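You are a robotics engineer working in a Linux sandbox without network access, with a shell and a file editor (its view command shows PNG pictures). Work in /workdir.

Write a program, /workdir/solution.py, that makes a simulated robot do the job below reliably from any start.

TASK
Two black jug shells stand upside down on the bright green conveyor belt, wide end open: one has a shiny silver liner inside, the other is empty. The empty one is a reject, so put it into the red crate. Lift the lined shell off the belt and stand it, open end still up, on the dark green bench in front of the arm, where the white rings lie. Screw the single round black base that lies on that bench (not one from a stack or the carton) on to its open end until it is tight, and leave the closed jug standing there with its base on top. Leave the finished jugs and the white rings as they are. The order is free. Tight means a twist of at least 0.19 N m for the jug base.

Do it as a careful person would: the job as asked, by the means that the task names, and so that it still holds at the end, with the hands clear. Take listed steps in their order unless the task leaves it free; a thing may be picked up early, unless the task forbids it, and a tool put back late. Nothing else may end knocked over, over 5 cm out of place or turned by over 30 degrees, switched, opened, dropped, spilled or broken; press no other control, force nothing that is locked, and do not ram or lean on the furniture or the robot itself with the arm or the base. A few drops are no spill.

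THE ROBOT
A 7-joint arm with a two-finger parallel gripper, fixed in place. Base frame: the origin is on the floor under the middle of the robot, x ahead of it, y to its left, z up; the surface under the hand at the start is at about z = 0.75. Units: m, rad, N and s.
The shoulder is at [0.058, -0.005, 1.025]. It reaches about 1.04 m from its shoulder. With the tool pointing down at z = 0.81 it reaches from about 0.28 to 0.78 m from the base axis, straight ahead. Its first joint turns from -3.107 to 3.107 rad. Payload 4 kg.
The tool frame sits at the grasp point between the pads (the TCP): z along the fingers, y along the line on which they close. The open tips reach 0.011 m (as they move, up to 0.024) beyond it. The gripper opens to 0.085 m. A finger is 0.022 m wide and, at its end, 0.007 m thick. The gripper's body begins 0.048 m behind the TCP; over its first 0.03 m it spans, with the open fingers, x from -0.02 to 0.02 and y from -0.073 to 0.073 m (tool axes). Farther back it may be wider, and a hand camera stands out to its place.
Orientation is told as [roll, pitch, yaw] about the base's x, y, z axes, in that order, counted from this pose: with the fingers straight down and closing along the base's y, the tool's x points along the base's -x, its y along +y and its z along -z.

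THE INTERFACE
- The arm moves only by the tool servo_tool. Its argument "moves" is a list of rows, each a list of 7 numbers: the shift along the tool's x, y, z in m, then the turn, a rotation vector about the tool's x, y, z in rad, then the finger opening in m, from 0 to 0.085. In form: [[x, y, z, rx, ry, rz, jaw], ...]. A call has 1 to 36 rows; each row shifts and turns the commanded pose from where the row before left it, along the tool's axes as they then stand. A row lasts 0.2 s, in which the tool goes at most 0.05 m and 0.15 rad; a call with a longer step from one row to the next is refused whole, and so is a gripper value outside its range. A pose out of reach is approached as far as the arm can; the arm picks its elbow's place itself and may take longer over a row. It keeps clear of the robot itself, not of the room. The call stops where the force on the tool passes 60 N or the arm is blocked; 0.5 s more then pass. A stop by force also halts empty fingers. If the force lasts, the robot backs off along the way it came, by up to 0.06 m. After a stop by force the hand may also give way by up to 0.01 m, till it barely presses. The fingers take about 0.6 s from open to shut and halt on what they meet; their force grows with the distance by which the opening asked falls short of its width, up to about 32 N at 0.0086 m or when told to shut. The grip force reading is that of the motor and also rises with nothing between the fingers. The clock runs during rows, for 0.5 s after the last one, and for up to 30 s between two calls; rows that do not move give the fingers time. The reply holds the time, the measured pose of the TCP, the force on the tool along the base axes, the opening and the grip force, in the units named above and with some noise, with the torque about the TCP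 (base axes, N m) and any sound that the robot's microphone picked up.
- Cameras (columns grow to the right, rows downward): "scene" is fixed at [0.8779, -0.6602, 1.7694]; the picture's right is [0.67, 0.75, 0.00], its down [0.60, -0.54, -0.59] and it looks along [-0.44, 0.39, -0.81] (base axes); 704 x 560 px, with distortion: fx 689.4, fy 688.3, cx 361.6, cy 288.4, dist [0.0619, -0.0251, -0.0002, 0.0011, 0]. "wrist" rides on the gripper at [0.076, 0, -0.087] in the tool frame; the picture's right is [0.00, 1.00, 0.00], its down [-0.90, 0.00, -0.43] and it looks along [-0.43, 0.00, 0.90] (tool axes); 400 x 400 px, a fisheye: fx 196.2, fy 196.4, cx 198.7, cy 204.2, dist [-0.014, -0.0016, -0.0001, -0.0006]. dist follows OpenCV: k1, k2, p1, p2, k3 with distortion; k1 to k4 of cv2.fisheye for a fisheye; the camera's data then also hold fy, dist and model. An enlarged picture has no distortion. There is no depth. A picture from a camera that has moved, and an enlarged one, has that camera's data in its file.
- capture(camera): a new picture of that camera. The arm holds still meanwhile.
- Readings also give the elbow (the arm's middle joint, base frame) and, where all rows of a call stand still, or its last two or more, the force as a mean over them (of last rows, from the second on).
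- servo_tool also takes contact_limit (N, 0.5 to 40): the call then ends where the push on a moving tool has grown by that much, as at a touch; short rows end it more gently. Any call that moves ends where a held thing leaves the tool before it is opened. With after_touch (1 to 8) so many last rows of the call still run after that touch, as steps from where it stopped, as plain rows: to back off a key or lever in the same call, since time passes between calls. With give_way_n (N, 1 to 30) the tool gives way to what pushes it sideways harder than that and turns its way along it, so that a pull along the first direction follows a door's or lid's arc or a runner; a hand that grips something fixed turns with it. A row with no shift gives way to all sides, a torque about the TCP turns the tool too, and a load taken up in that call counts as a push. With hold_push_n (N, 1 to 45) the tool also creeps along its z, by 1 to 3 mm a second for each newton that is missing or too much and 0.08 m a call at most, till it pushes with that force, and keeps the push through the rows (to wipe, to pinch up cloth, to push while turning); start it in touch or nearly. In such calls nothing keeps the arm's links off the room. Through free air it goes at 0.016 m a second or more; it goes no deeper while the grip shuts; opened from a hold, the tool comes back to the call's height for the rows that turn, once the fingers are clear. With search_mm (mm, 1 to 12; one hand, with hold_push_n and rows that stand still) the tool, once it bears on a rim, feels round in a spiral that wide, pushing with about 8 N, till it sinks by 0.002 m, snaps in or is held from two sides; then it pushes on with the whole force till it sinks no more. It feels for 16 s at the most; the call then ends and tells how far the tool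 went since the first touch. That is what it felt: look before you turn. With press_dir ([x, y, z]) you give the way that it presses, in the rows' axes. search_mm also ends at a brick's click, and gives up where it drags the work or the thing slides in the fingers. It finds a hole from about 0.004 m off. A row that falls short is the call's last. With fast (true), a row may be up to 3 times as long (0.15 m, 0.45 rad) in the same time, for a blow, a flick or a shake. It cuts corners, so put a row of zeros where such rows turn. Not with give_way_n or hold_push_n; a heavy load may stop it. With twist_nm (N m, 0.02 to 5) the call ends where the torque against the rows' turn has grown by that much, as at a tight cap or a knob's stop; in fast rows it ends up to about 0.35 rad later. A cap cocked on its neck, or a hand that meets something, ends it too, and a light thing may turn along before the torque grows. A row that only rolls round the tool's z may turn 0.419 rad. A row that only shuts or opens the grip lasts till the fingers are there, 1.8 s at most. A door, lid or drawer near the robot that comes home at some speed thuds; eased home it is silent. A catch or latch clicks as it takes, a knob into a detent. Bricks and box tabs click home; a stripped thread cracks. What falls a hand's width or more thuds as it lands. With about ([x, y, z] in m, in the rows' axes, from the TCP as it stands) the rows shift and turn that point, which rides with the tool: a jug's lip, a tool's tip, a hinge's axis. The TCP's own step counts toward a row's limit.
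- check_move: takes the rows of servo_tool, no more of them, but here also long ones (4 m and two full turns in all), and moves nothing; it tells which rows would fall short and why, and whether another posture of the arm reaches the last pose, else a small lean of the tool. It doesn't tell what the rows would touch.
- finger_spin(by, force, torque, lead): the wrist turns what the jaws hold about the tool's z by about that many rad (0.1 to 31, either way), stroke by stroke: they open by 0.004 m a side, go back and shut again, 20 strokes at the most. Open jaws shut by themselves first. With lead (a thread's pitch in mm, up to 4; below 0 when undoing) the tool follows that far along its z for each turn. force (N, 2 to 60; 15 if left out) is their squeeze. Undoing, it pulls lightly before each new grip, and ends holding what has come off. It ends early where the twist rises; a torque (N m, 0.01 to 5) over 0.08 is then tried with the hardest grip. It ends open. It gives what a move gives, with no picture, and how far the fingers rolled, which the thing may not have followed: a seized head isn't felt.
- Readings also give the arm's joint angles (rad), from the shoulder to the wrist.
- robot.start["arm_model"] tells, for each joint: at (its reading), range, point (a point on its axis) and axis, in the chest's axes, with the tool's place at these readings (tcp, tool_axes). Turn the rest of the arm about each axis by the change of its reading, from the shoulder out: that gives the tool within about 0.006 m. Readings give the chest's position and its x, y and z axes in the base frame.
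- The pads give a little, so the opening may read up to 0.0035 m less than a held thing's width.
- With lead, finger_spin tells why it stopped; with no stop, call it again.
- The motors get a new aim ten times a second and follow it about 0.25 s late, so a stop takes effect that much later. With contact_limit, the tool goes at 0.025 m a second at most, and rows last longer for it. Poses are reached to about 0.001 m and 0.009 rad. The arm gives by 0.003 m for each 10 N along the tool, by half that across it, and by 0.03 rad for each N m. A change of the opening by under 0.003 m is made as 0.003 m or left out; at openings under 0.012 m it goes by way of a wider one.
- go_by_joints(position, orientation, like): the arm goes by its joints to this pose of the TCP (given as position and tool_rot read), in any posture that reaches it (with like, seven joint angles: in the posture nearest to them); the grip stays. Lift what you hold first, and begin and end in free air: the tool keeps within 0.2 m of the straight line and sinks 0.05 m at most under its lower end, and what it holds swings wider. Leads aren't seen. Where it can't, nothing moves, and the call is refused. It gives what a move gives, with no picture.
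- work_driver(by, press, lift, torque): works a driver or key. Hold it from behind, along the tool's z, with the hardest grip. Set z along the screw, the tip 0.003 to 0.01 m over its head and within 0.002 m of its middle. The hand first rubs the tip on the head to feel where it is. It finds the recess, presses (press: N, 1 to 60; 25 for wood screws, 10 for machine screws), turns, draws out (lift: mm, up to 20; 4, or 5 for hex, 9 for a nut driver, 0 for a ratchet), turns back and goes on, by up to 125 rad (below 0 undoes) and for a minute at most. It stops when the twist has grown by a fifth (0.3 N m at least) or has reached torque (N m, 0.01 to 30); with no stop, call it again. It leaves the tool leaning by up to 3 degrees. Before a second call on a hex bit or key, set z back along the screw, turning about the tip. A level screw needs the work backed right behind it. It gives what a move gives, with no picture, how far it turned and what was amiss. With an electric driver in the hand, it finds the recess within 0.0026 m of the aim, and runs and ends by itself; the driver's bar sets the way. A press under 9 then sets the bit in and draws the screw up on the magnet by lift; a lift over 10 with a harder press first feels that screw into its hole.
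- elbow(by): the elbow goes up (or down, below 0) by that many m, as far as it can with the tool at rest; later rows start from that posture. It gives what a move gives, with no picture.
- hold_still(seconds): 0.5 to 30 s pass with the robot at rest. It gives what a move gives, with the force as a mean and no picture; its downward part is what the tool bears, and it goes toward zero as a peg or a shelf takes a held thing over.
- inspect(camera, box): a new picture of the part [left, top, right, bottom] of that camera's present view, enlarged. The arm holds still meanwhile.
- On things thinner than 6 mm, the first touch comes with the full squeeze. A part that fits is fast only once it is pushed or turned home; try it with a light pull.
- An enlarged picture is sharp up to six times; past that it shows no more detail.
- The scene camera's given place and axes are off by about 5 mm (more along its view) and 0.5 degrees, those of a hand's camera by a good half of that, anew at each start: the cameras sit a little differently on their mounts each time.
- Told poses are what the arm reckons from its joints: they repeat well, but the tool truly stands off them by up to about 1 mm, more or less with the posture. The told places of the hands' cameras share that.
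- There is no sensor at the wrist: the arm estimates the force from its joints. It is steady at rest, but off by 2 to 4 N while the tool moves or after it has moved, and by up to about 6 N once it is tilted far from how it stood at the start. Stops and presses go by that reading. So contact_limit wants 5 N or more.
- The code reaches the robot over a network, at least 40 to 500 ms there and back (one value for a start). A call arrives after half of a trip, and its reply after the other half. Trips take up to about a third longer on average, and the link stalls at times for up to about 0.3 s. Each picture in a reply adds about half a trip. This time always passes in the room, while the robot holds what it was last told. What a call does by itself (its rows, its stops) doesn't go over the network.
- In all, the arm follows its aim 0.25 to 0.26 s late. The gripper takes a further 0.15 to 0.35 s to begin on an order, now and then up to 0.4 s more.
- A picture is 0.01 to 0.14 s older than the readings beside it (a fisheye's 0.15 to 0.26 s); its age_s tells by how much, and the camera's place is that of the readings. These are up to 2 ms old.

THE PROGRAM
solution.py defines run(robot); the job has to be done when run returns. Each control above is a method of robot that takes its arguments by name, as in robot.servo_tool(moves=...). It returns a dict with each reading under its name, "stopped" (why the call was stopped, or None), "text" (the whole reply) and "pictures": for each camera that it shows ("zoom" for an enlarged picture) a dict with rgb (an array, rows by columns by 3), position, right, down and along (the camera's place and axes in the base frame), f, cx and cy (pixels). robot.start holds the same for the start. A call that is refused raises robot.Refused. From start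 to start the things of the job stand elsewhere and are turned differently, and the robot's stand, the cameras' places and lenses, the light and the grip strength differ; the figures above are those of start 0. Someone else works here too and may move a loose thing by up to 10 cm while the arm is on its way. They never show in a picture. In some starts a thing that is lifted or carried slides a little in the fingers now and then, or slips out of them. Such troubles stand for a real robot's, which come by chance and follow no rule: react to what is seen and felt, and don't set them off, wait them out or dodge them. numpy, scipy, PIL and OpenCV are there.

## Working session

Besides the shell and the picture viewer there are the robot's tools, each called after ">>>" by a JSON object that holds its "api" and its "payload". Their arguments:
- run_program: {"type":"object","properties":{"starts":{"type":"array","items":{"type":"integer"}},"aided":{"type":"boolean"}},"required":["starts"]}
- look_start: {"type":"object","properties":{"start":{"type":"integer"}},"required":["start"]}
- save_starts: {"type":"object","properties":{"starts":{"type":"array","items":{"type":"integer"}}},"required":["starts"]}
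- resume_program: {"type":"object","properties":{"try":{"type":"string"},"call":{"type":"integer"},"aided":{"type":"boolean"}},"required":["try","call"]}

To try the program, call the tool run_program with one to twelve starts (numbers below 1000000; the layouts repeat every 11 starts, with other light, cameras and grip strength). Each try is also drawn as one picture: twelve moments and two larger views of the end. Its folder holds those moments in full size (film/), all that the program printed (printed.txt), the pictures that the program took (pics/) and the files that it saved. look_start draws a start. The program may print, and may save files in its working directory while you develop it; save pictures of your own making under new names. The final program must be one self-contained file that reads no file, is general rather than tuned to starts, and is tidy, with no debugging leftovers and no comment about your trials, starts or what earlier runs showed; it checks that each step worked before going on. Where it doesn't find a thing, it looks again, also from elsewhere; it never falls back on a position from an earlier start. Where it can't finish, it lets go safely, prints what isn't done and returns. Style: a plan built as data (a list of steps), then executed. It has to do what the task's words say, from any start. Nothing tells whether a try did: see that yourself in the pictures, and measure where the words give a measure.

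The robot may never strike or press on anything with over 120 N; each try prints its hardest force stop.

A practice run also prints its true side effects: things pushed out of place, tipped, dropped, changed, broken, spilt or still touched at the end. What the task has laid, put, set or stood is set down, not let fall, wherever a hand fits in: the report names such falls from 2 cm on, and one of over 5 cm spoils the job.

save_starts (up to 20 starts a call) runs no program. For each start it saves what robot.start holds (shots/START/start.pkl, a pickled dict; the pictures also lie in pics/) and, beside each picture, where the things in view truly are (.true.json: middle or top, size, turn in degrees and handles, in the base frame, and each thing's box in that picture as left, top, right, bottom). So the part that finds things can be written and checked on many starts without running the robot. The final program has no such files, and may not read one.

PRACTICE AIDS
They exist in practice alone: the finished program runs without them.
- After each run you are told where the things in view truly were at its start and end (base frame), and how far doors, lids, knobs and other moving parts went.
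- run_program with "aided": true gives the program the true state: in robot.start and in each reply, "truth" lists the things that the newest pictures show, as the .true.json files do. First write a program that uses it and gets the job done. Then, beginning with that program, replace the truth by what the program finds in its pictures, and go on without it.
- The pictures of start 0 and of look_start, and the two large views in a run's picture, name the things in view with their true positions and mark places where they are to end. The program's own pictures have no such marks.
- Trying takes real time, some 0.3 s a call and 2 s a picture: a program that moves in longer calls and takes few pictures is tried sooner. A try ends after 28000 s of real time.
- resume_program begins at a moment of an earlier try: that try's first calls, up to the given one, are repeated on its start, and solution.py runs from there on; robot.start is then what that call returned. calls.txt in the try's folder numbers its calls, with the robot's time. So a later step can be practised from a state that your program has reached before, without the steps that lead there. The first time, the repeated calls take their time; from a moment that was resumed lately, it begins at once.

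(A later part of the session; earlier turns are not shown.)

View /workdir/dev/m0.png

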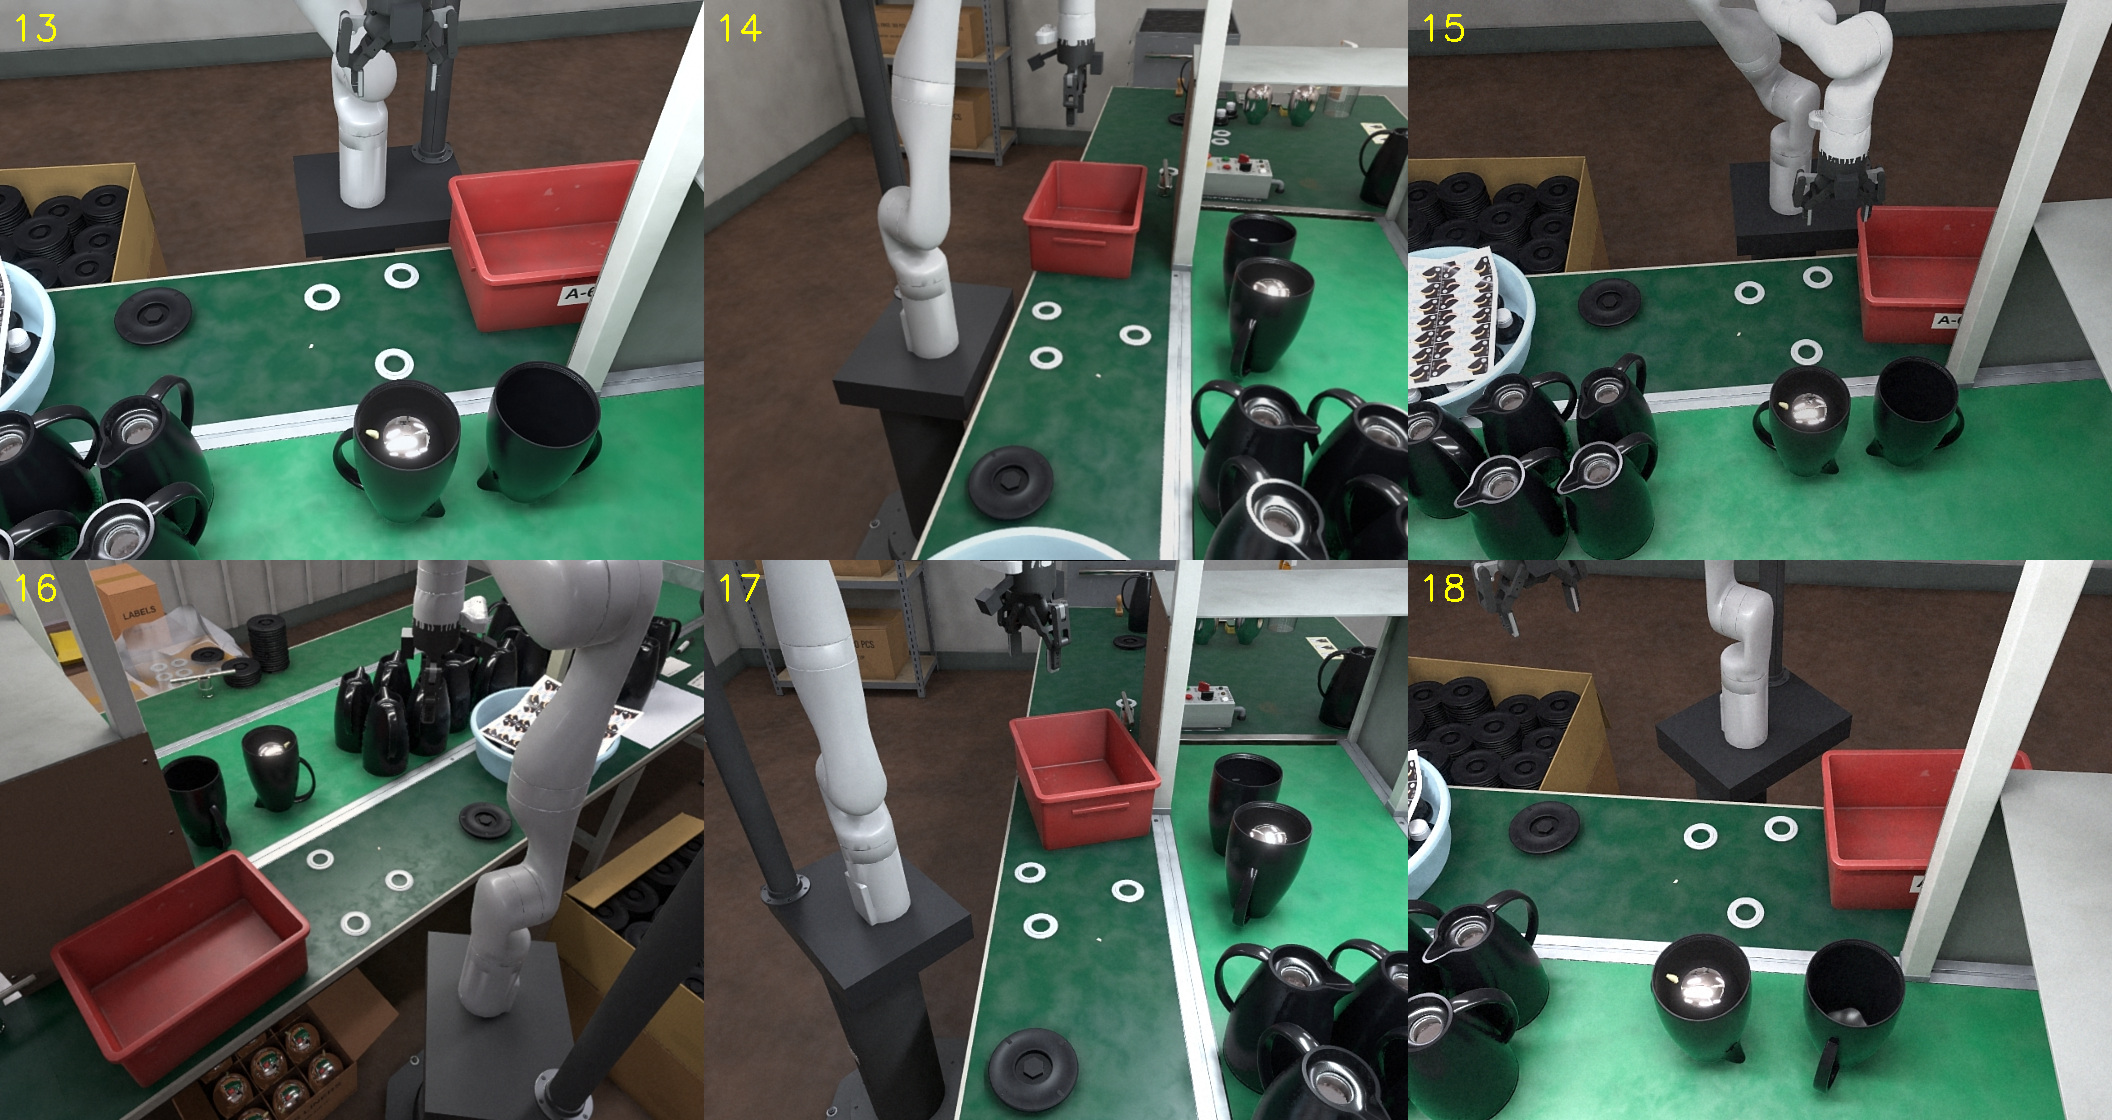

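View /workdir/dev/m1.png

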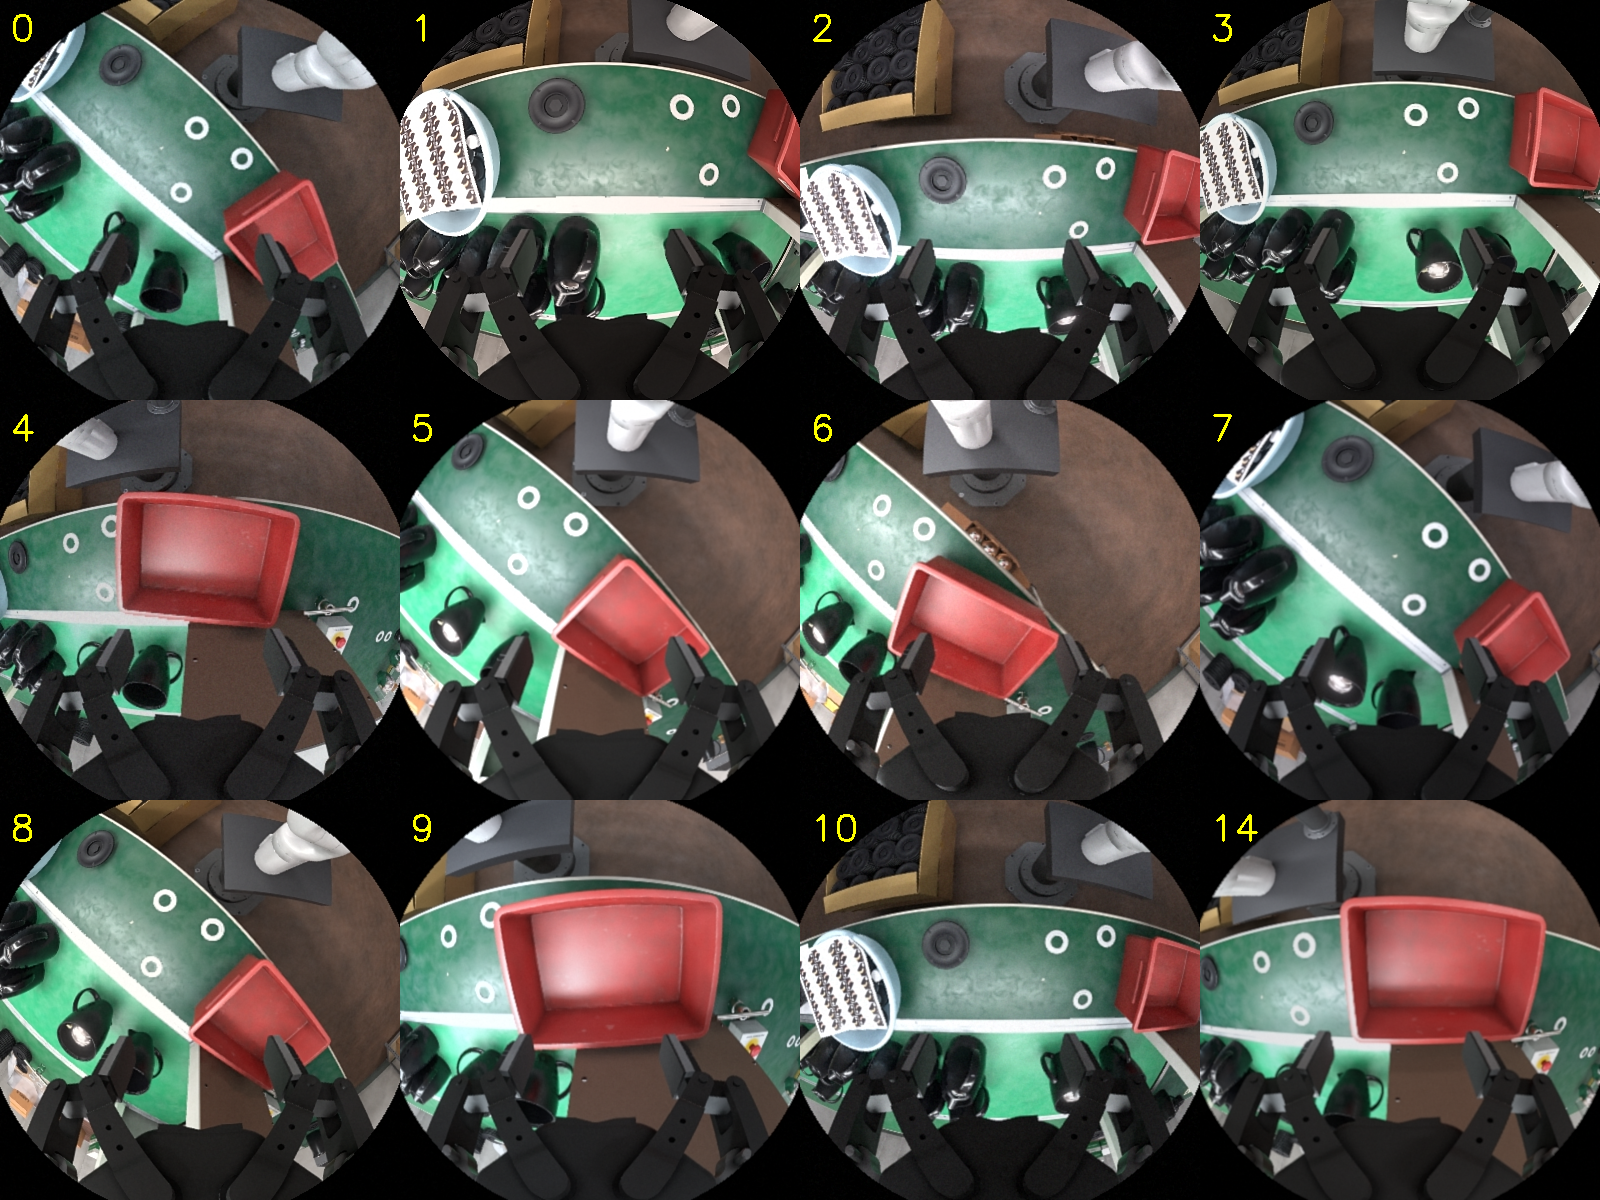

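>>> {"api": "look_start", "payload": {"start": 2}}

```text
time_s: 0.0
position: [0.2743, -0.2581, 1.131]
tool_rot: [-0.002, 0.0, 0.0]
ft_force: [0.0, 0.0, 0.0]
wrist_torque: [0.0, 0.0, 0.0]
opening: 0.0852
finger_force: 0.0
joint angles: [-0.836, 0.047, 0.047, 1.538, -0.002, 1.555, -2.257]
elbow: [0.07, -0.019, 1.4451]
chest position: [-0.0001, -0.0001, 1.0248]
chest axes: [[1.0, -0.0002, 0.0], [0.0002, 1.0, 0.0], [0.0, 0.0, 1.0]]
pictures: runs/002_start2/pics/000_scene.png, runs/002_start2/pics/000_wrist.png
```

```bash
cd /workdir; cat > dev/lib.py <<'E'
import numpy as np, cv2, pickle
from scipy.spatial.transform import Rotation as Rot
R0=np.diag([-1.,1.,-1.])
def tool_R(r): return Rot.from_euler('xyz',r['tool_rot']).as_matrix()@R0
def down(yaw): return Rot.from_euler('z',yaw).as_matrix()@R0
def project(c,P):
    P=np.atleast_2d(P)-c['position']
    X=np.stack([P@c['right'],P@c['down'],P@c['along']],-1)
    m=c.get('model'); d=c.get('dist')
    if m=='fisheye':
        r=np.hypot(X[...,0],X[...,1])+1e-12; t=np.arctan2(r,X[...,2])
        td=t*(1+d[0]*t**2+d[1]*t**4+d[2]*t**6+d[3]*t**8)
        x,y=X[...,0]*td/r,X[...,1]*td/r
    else:
        x,y=X[...,0]/X[...,2],X[...,1]/X[...,2]
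        if d is not None:
            r2=x*x+y*y;k=1+d[0]*r2+d[1]*r2**2+d[4]*r2**3
            x,y=x*k+2*d[2]*x*y+d[3]*(r2+2*x*x),y*k+d[2]*(r2+2*y*y)+2*d[3]*x*y
    return np.stack([c['f']*x+c['cx'],c.get('fy',c['f'])*y+c['cy']],-1)
class Arm:
    def __init__(s,robot):
        s.robot=robot; s.r=robot.start; s.jaw=min(0.085,robot.start['opening']); s.n=0
    @property
    def p(s): return np.array(s.r['position'])
    @property
    def R(s): return tool_R(s.r)
    def rows(s,p,R,jaw=None,step=0.045,turn=0.14):
        if jaw is not None: s.jaw=jaw
        p0,Ra=s.p,s.R
        rv=Rot.from_matrix(Ra.T@R).as_rotvec(); d=np.array(p)-p0
        n=int(max(1,np.ceil(np.linalg.norm(d)/step),np.ceil(np.linalg.norm(rv)/turn)))
        rows=[]
        for i in range(n):
            Ri=Ra@Rot.from_rotvec(rv*i/n).as_matrix()
            rows.append([*map(float,Ri.T@d/n),*map(float,rv/n),float(s.jaw)])
        return rows
    def go(s,p,R=None,jaw=None,step=0.045,turn=0.14,**k):
        if R is None: R=s.R
        rows=s.rows(p,R,jaw,step,turn)
        for i in range(0,len(rows),36):
            s.r=s.robot.servo_tool(moves=rows[i:i+36],**k)
            if s.r['stopped']: break
        s.say('go')
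        return s.r
    def servo(s,rows,**k):
        s.r=s.robot.servo_tool(moves=[[float(a) for a in r] for r in rows],**k); s.jaw=rows[-1][6]; s.say('servo'); return s.r
    def grip(s,jaw):
        return s.servo([[0,0,0,0,0,0,jaw]]*3)
    def say(s,t):
        r=s.r
        print(t,r['time_s'],r['position'],r['tool_rot'],'F',r['ft_force'],'T',r['wrist_torque'],'open',r['opening'],r['finger_force'],'q',r['joint angles'],r['stopped'], r.get('sound',''))
    def save(s,name,r):
        pickle.dump(r,open(f'{name}.pkl','wb'))
    def zoom(s,cam,P,half,name=None):
        c=s.robot.capture(camera=cam)['pictures'][cam]
        u,v=project(c,P)[0]
        r=s.robot.inspect(camera=cam,box=[int(u-half),int(v-half),int(u+half),int(v+half)])
        if name: s.save(name,r)
        return r
E
cat > dev/e1.py <<'E'
def run(robot):
    a=Arm(robot)
    print(robot.start.get('truth'))
    B=np.array([0.348,-0.4,0.758]); L=np.array([0.728,-0.052,0.9]); E=np.array([0.725,0.12,0.9])
    a.zoom('scene',B,50); a.zoom('scene',L,70); a.zoom('scene',E,60)
    r=a.go(B+[0.0,0,0.1],down(0)); print(r['text'], r.keys(), r['pictures'].keys())
    a.zoom('wrist',B,80)
    a.go(B+[0.06,0,0.07],down(0)); 
    a.zoom('wrist',B,85)
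    a.go(B+[-0.1,0,0.035],down(0))
    r=a.zoom('wrist',B,70); print(r['text']); print(r.get('truth'))
    a.go([0.35,-0.3,1.1],down(0))
    a.go(L+[0.0,0,0.13],down(0))
    r=a.zoom('wrist',L+[0,0,0.04],85);print(r.get('truth'))
    a.go(L+[0.06,0,0.13],down(0))
    a.zoom('wrist',L+[0,0,0.04],85)
    a.go(E+[0.0,0,0.13],down(0))
    r=a.zoom('wrist',E+[0,0,0.04],85);print(r.get('truth'))
E
cat dev/lib.py dev/e1.py > solution.py
```

```text
(no output)
```

>>> {"api": "run_program", "payload": {"starts": [2], "aided": true}}

```text
start 2: the program ran to its end; ended at 24 s after 25 calls; force stops 0; side effects: none; picture: runs/003_start2/film.png
truly, at the start (base frame, m): empty jug shell middle [0.725, 0.136, 0.848], turned -90.0 degrees; reject crate middle [0.346, 0.302, 0.82], turned 89.0 degrees; jug shell middle [0.72, -0.065, 0.848], turned 60.0 degrees; near bench top [0.408, -0.2, 0.75], turned -90.0 degrees; jug base middle [0.348, -0.4, 0.758], turned -90.0 degrees; pressure screw middle [0.348, -0.4, 0.758], turned to 0.0 degrees (shut 0.0, open 900.0); silicone seal ring middle [0.34, -0.115, 0.752], turned -90.0 degrees
truly, at the end (base frame, m): empty jug shell middle [0.725, 0.136, 0.848], turned -90.0 degrees; reject crate middle [0.346, 0.302, 0.82], turned 89.0 degrees; jug shell middle [0.72, -0.065, 0.848], turned 60.0 degrees; near bench top [0.408, -0.2, 0.75], turned -90.0 degrees; jug shell's liner middle [0.728, -0.052, 0.855], turned -100.0 degrees; silicone seal ring middle [0.503, -0.018, 0.752], turned -50.0 degrees; silicone seal ring middle [0.682, -0.368, 0.925], turned 68.0 degrees; silicone seal ring middle [0.815, -0.374, 0.925], turned -6.0 degrees; vacuum jug middle [0.668, -0.36, 0.855], turned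 -31.0 degrees; vacuum jug middle [0.805, -0.362, 0.855], turned -53.0 degrees; vacuum jug's liner middle [0.682, -0.368, 0.847], turned 68.0 degrees
truly, parts that move: pressure screw turns from 0 (shut) to 900 (open) degrees: 0 at the start, 0 to 0 on the way, 0 at the end
'foot_top_z': [0.772, 0.923]}, {'name': "vacuum jug's liner", 'centre': [0.815, -0.374, 0.847], 'size': [0.1, 0.1, 0.151], 'yaw': -6.0, 'tilt': 0, 'foot_top_z': [0.772, 0.923]}, {'name': 'jug base', 'centre': [0.682, -0.368, 0.761], 'size': [0.129, 0.123, 0.017], 'yaw': -31.0, 'tilt': 180, 'foot_top_z': [0.753, 0.77]}, {'name': 'jug base', 'centre': [0.815, -0.374, 0.761], 'size': [0.129, 0.123, 0.017], 'yaw': -53.0, 'tilt': 180, 'foot_top_z': [0.753, 0.77]}]
go 18.8 [0.7201, -0.0576, 1.0322] [0.007, 0.0, -0.002] F [-2.0, -0.8, 0.0] T [0.07, -0.15, 0.01] open 0.0852 0.1 q [-0.093, 1.108, -0.026, 0.04, 0.019, 1.995, -3.054] None 
go 22.9 [0.7219, 0.031, 1.03] [-0.002, -0.003, 0.0] F [-2.7, 0.7, -0.7] T [-0.12, -0.39, 0.13] open 0.0852 0.0 q [0.159, 1.105, 1.541, 0.202, -1.442, 2.018, -3.077] None 
[{'name': 'empty jug shell', 'centre': [0.725, 0.136, 0.848], 'size': [0.161, 0.129, 0.19], 'yaw': -90.0, 'tilt': 0, 'foot_top_z': [0.753, 0.943], 'handles': [[0.725, 0.211, 0.815]]}, {'name': 'reject crate', 'centre': [0.346, 0.302, 0.82], 'size': [0.36, 0.26, 0.14], 'yaw': 89.0, 'tilt': 0, 'foot_top_z': [0.75, 0.89]}, {'name': 'jug shell', 'centre': [0.72, -0.065, 0.848], 'size': [0.161, 0.129, 0.19], 'yaw': 60.0, 'tilt': 0, 'foot_top_z': [0.753, 0.943], 'handles': [[0.682, -0.131, 0.815]]}, {'name': 'near bench', 'top': [0.408, -0.2, 0.75], 'size': [0.6, 0.3], 'yaw': -90.0}, {'name': "jug shell's liner", 'centre': [0.728, -0.052, 0.855], 'size': [0.1, 0.1, 0.151], 'yaw': -100.0, 'tilt': 180, 'foot_top_z':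 [0.78, 0.931]}, {'name': 'silicone seal ring', 'centre': [0.503, -0.018, 0.752], 'size': [0.063, 0.063, 0.005], 'yaw': -50.0, 'tilt': 0, 'foot_top_z': [0.75, 0.755]}, {'name': 'silicone seal ring', 'centre': [0.682, -0.368, 0.925], 'size': [0.063, 0.063, 0.005], 'yaw': 68.0, 'tilt': 0, 'foot_top_z': [0.923, 0.928]}, {'name': 'silicone seal ring', 'centre': [0.815, -0.374, 0.925], 'size': [0.063, 0.063, 0.005], 'yaw': -6.0, 'tilt': 0, 'foot_top_z': [0.923, 0.928]}, {'name': 'vacuum jug', 'centre': [0.668, -0.36, 0.855], 'size': [0.161, 0.129, 0.19], 'yaw': -31.0, 'tilt': 180, 'foot_top_z': [0.76, 0.95], 'handles': [[0.603, -0.321, 0.888]]}, {'name': 'vacuum jug', 'centre': [0.805, -0.362, 0.855], 'size': [0.161, 0.129, 0.19], 'yaw': -53.0, 'tilt': 180, 'foot_top_z': [0.76, 0.95], 'handles': [[0.76, -0.301, 0.888]]}, {'name': "vacuum jug's liner", 'centre': [0.682, -0.368, 0.847], 'size': [0.1, 0.1, 0.151], 'yaw': 68.0, 'tilt': 0, 'foot_top_z': [0.772, 0.923]}]
```

```bash
cd /workdir/runs/003_start2; ls . pics; cut -c1-420 printed.txt; cat calls.txt | cut -c1-150
```

```text
.:
calls.txt
film
film.png
pics
printed.txt
solution.py

pics:
000_scene.json
000_scene.png
000_wrist.json
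000_wrist.png
001_scene.json
001_scene.png
002_zoom.json
002_zoom.png
003_scene.json
003_scene.png
004_zoom.json
004_zoom.png
005_scene.json
005_scene.png
006_zoom.json
006_zoom.png
008_wrist.json
008_wrist.png
009_zoom.json
009_zoom.png
012_wrist.json
012_wrist.png
013_zoom.json
013_zoom.png
015_wrist.json
015_wrist.png
016_zoom.json
016_zoom.png
020_wrist.json
020_wrist.png
021_zoom.json
021_zoom.png
024_wrist.json
024_wrist.png
025_zoom.json
025_zoom.png
027_wrist.json
027_wrist.png
028_zoom.json
028_zoom.png
[{'name': 'empty jug shell', 'centre': [0.725, 0.136, 0.848], 'size': [0.161, 0.129, 0.19], 'yaw': -90.0, 'tilt': 0, 'foot_top_z': [0.753, 0.943], 'handles': [[0.725, 0.211, 0.815]]}, {'name': 'reject crate', 'centre': [0.346, 0.302, 0.82], 'size': [0.36, 0.26, 0.14], 'yaw': 89.0, 'tilt': 0, 'foot_top_z': [0.75, 0.89]}, {'name': 'jug shell', 'centre': [0.72, -0.065, 0.848], 'size': [0.161, 0.129, 0.19], 'yaw': 60.0, 
go 5.2 [0.3478, -0.3997, 0.8575] [0.002, 0.002, 0.0] F [-2.6, 1.3, -0.9] T [-0.28, -0.35, 0.03] open 0.0852 0.1 q [-0.899, 0.63, 0.08, 1.62, -0.059, 0.895, -2.142] None 
time_s: 5.2
position: [0.3478, -0.3997, 0.8575]
tool_rot: [0.002, 0.002, 0.0]
ft_force: [-2.6, 1.3, -0.9]
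wrist_torque: [-0.28, -0.35, 0.03]
opening: 0.0852
finger_force: 0.1
joint angles: [-0.899, 0.63, 0.08, 1.62, -0.059, 0.895, -2.142]
elbow: [0.211, -0.198, 1.3638]
joints allow a turn about the tool's z of: [1.745, -6.109]
chest position: [-0.0001, -0.0001, 1.0248]
chest axes: [[1.0, 0.0, 0.0], [0.0, 1.0, 0.0], [0.0, 0.0, 1.0]] dict_keys(['stopped', 'text', 'time_s', 'position', 'tool_rot', 'ft_force', 'wrist_torque', 'opening', 'finger_force', 'joint angles', 'elbow', "joints allow a turn about the tool's z of", 'chest position', 'chest axes', 'truth', 'pictures']) dict_keys([])
go 7.4 [0.4079, -0.4004, 0.8287] [-0.002, 0.004, 0.0] F [-3.7, 1.0, 0.8] T [-0.3, -0.36, 0.06] open 0.0852 0.1 q [-0.815, 0.744, 0.068, 1.501, -0.054, 0.901, -2.241] None 
go 9.9 [0.2485, -0.3994, 0.7914] [0.002, -0.012, 0.002] F [-3.4, 1.8, -2.1] T [-0.28, -0.49, -0.14] open 0.0852 0.2 q [-1.117, 0.66, 0.037, 1.864, -0.059, 0.616, -1.944] None 
1.76 times; it has an f, cx and cy of its own
[{'name': 'empty jug shell', 'centre': [0.725, 0.136, 0.848], 'size': [0.161, 0.129, 0.19], 'yaw': -90.0, 'tilt': 0, 'foot_top_z': [0.753, 0.943], 'handles': [[0.725, 0.211, 0.815]]}, {'name': 'reject crate', 'centre': [0.346, 0.302, 0.82], 'size': [0.36, 0.26, 0.14], 'yaw': 89.0, 'tilt': 0, 'foot_top_z': [0.75, 0.89]}, {'name': 'jug shell', 'centre': [0.72, -0.065, 0.848], 'size': [0.161, 0.129, 0.19], 'yaw': 60.0, 
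go 13.3 [0.3521, -0.2994, 1.1002] [-0.007, 0.005, 0.002] F [-1.7, 1.1, -1.9] T [-0.28, -0.35, 0.18] open 0.0852 0.1 q [-0.75, 0.25, 0.061, 1.395, -0.007, 1.497, -2.332] None 
go 16.9 [0.7202, -0.0572, 1.0321] [0.007, 0.0, -0.002] F [-2.1, -0.8, 0.0] T [0.07, -0.16, 0.01] open 0.0852 0.0 q [-0.093, 1.11, -0.026, 0.038, 0.019, 1.995, -3.054] None 
[{'name': 'empty jug shell', 'centre': [0.725, 0.136, 0.848], 'size': [0.161, 0.129, 0.19], 'yaw': -90.0, 'tilt': 0, 'foot_top_z': [0.753, 0.943], 'handles': [[0.725, 0.211, 0.815]]}, {'name': 'reject crate', 'centre': [0.346, 0.302, 0.82], 'size': [0.36, 0.26, 0.14], 'yaw': 89.0, 'tilt': 0, 'foot_top_z': [0.75, 0.89]}, {'name': 'jug shell', 'centre': [0.72, -0.065, 0.848], 'size': [0.161, 0.129, 0.19], 'yaw': 60.0, 
go 18.8 [0.7201, -0.0576, 1.0322] [0.007, 0.0, -0.002] F [-2.0, -0.8, 0.0] T [0.07, -0.15, 0.01] open 0.0852 0.1 q [-0.093, 1.108, -0.026, 0.04, 0.019, 1.995, -3.054] None 
go 22.9 [0.7219, 0.031, 1.03] [-0.002, -0.003, 0.0] F [-2.7, 0.7, -0.7] T [-0.12, -0.39, 0.13] open 0.0852 0.0 q [0.159, 1.105, 1.541, 0.202, -1.442, 2.018, -3.077] None 
[{'name': 'empty jug shell', 'centre': [0.725, 0.136, 0.848], 'size': [0.161, 0.129, 0.19], 'yaw': -90.0, 'tilt': 0, 'foot_top_z': [0.753, 0.943], 'handles': [[0.725, 0.211, 0.815]]}, {'name': 'reject crate', 'centre': [0.346, 0.302, 0.82], 'size': [0.36, 0.26, 0.14], 'yaw': 89.0, 'tilt': 0, 'foot_top_z': [0.75, 0.89]}, {'name': 'jug shell', 'centre': [0.72, -0.065, 0.848], 'size': [0.161, 0.129, 0.19], 'yaw': 60.0, 
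1 0.2 s capture
2 0.7 s inspect
3 1.2 s capture
4 1.6 s inspect
5 2.1 s capture
6 2.6 s inspect
7 5.2 s servo_tool
8 5.5 s capture
9 6.0 s inspect
10 7.4 s servo_tool
11 7.7 s capture
12 8.2 s inspect
13 9.9 s servo_tool
14 10.3 s capture
15 10.8 s inspect
16 13.3 s servo_tool
17 16.9 s servo_tool
18 17.2 s capture
19 17.6 s inspect
20 18.8 s servo_tool
21 19.1 s capture
22 19.6 s inspect
23 22.9 s servo_tool
24 23.2 s capture
25 23.7 s inspect
```

View /workdir/runs/003_start2/film.png

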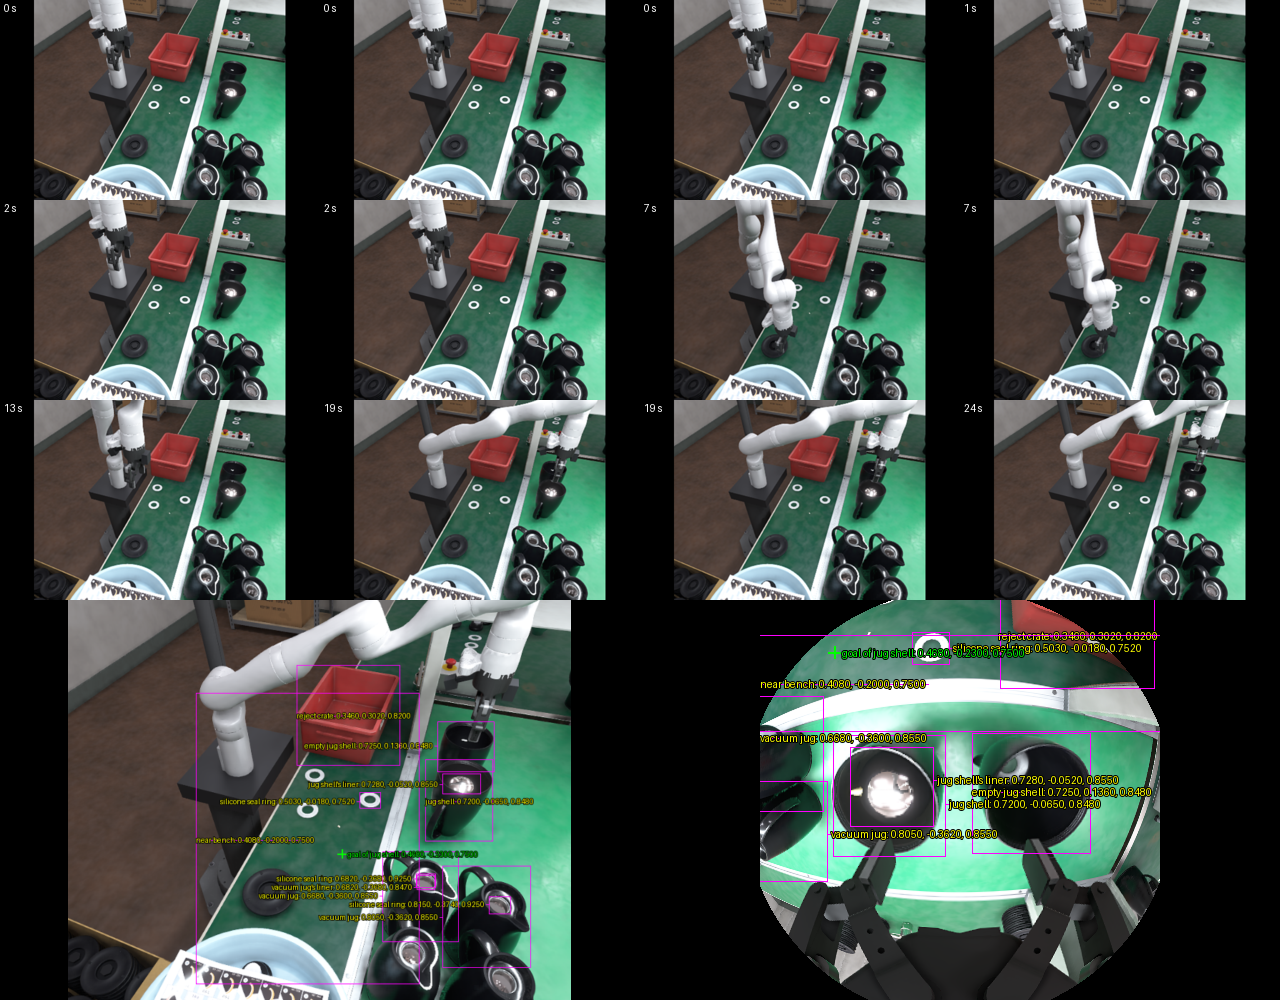

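```bash
cd /workdir; cat > dev/tile.py <<'E'
import sys,cv2,numpy as np
out=sys.argv[1]; n=int(sys.argv[2]); g=float(sys.argv[3]); S=int(sys.argv[4])
ims=[]
for f in sys.argv[5:]:
    im=cv2.imread(f); 
    s=S/max(im.shape[:2]); im=cv2.resize(im,None,fx=s,fy=s,interpolation=cv2.INTER_CUBIC if s>1 else cv2.INTER_AREA)
    im=(255*(im/255.)**g).astype(np.uint8)
    o=np.zeros((S,S,3),np.uint8); o[:im.shape[0],:im.shape[1]]=im[:S,:S]
    cv2.putText(o,'/'.join(f.split('/')[-3:])[-38:],(3,14),0,0.45,(0,255,255),1); ims.append(o)
while len(ims)%n: ims.append(ims[0]*0)
cv2.imwrite(out,np.vstack([np.hstack(ims[k:k+n]) for k in range(0,len(ims),n)]))
E
python3 dev/tile.py dev/t.png 3 0.55 600 runs/003_start2/pics/*zoom.png; cat runs/003_start2/pics/009_zoom.json; file runs/003_start2/pics/*zoom.png
```

```text
{"position": [0.2706, -0.3988, 0.9441], "right": [-0.0005, 1.0, -0.0009], "down": [0.9034, 0.0009, 0.4287], "along": [0.4287, -0.0006, -0.9034], "f": 423.9, "cx": 204.6, "cy": 228.4, "age_s": 0.242}bash: file: command not found
```

View /workdir/dev/t.png

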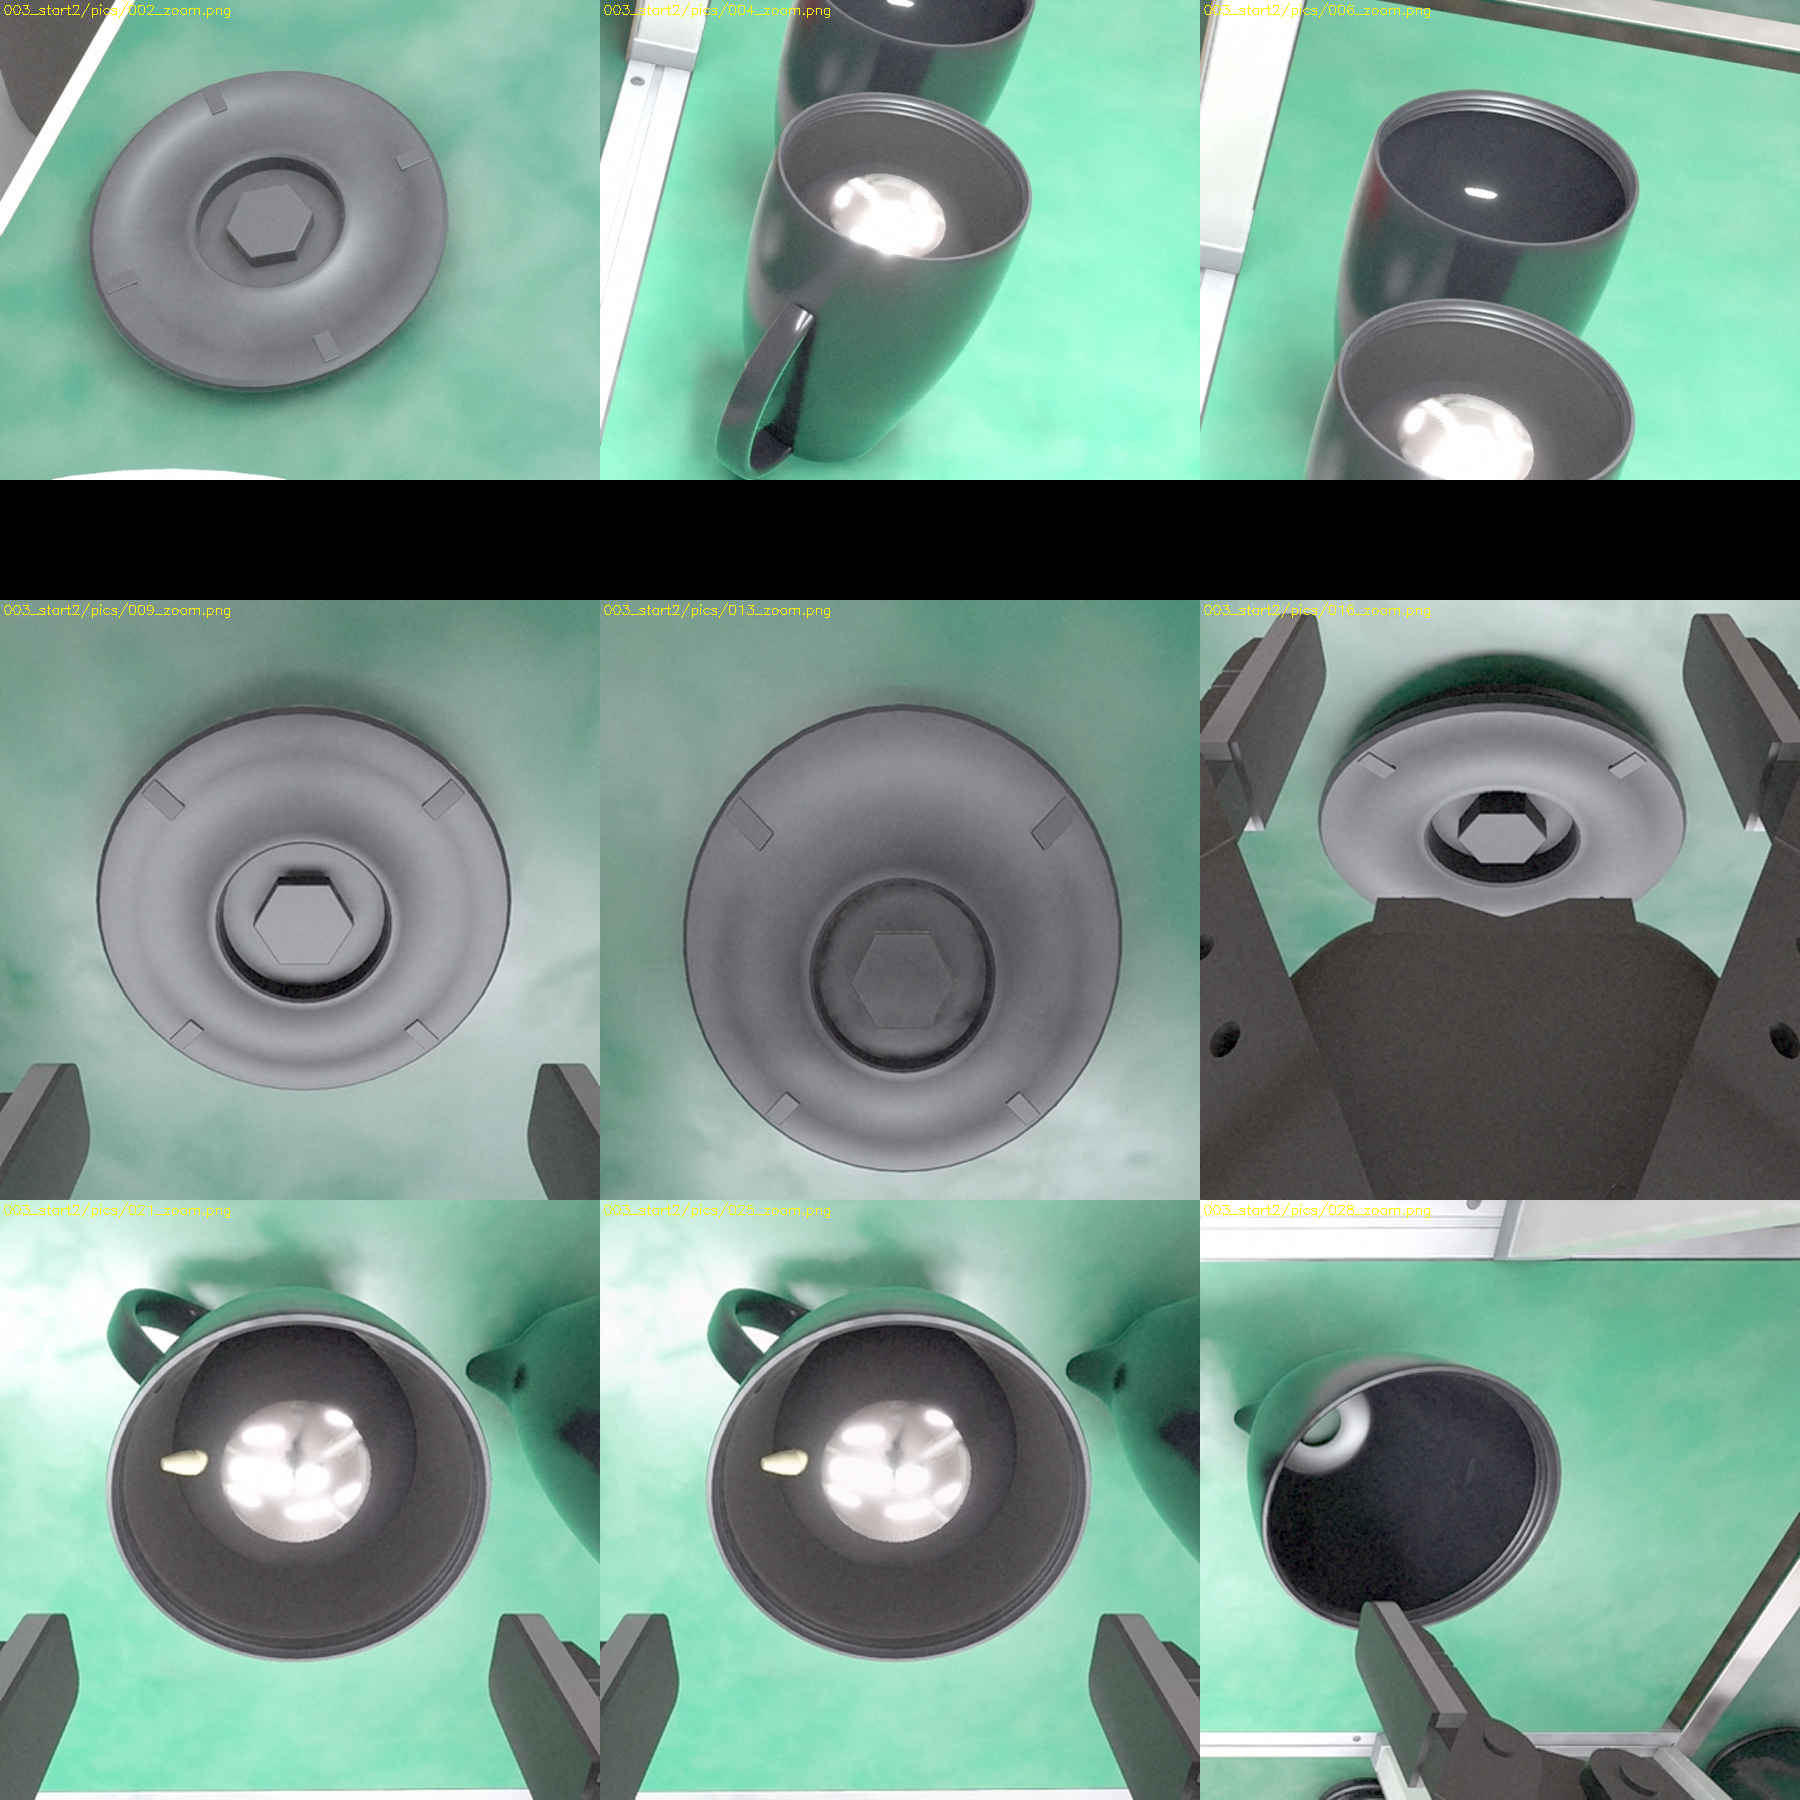

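```bash
cd /workdir; cat > dev/util.py <<'E'
import json,cv2,numpy as np,sys
sys.path.insert(0,'/workdir/dev')
from lib import project
def load(f):
    f=f.replace('.png','').replace('.json','')
    c=json.load(open(f+'.json'))
    for k in ('position','right','down','along','dist'):
        if k in c: c[k]=np.array(c[k],float)
    c['rgb']=cv2.imread(f+'.png')[:,:,::-1].copy(); return c
def rect(c,centre,half,res):
    n=int(2*half/res); g=(np.arange(n)-n/2)*res
    X,Y=np.meshgrid(g,g,indexing='ij')
    P=np.stack([X+centre[0],Y+centre[1],X*0+centre[2]],-1)
    uv=project(c,P).astype(np.float32)
    return cv2.remap(c['rgb'],uv[...,0],uv[...,1],cv2.INTER_CUBIC)
def gam(im,g=0.55): return (255*(im/255.)**g).astype(np.uint8)
def ray(c,u,v):
    m=c.get('model')
    K=np.array([[c['f'],0,c['cx']],[0,c.get('fy',c['f']),c['cy']],[0,0,1]])
    p=np.array([[[u,v]]],float)
    if m=='fisheye': x,y=cv2.fisheye.undistortPoints(p,K,c['dist']).ravel()
    else: x,y=cv2.undistortPoints(p,K,c.get('dist')).ravel()
    d=c['along']+x*c['right']+y*c['down']; return d/np.linalg.norm(d)
def hit(c,u,v,z):
    d=ray(c,u,v); return c['position']+d*(z-c['position'][2])/d[2]
E
cat > dev/m1.py <<'E'
from util import *
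ims=[]
for n in ('002','009','013','016'):
    c=load(f'/workdir/runs/003_start2/pics/{n}_zoom'); print(c['rgb'].shape,c['position'],c['f'])
    im=gam(rect(c,[0.348,-0.4,0.766],0.08,0.0002)).copy()
    for k in range(0,800,50):
        cv2.line(im,(k,0),(k,8),(255,255,0)); cv2.line(im,(0,k),(8,k),(255,255,0))
    cv2.drawMarker(im,(400,400),(255,0,0))
    ims.append(im)
cv2.imwrite('/workdir/dev/t.png',np.vstack([np.hstack(ims[:2]),np.hstack(ims[2:])])[:,:,::-1])
E
cd dev; python3 m1.py
```

```text
(563, 704, 3) [ 0.6141 -0.8018  1.561 ] 2978.7
(400, 400, 3) [ 0.2706 -0.3988  0.9441] 423.9
(400, 400, 3) [ 0.331  -0.3998  0.9151] 325.8
(400, 400, 3) [ 0.1706 -0.3997  0.8778] 345.4
```

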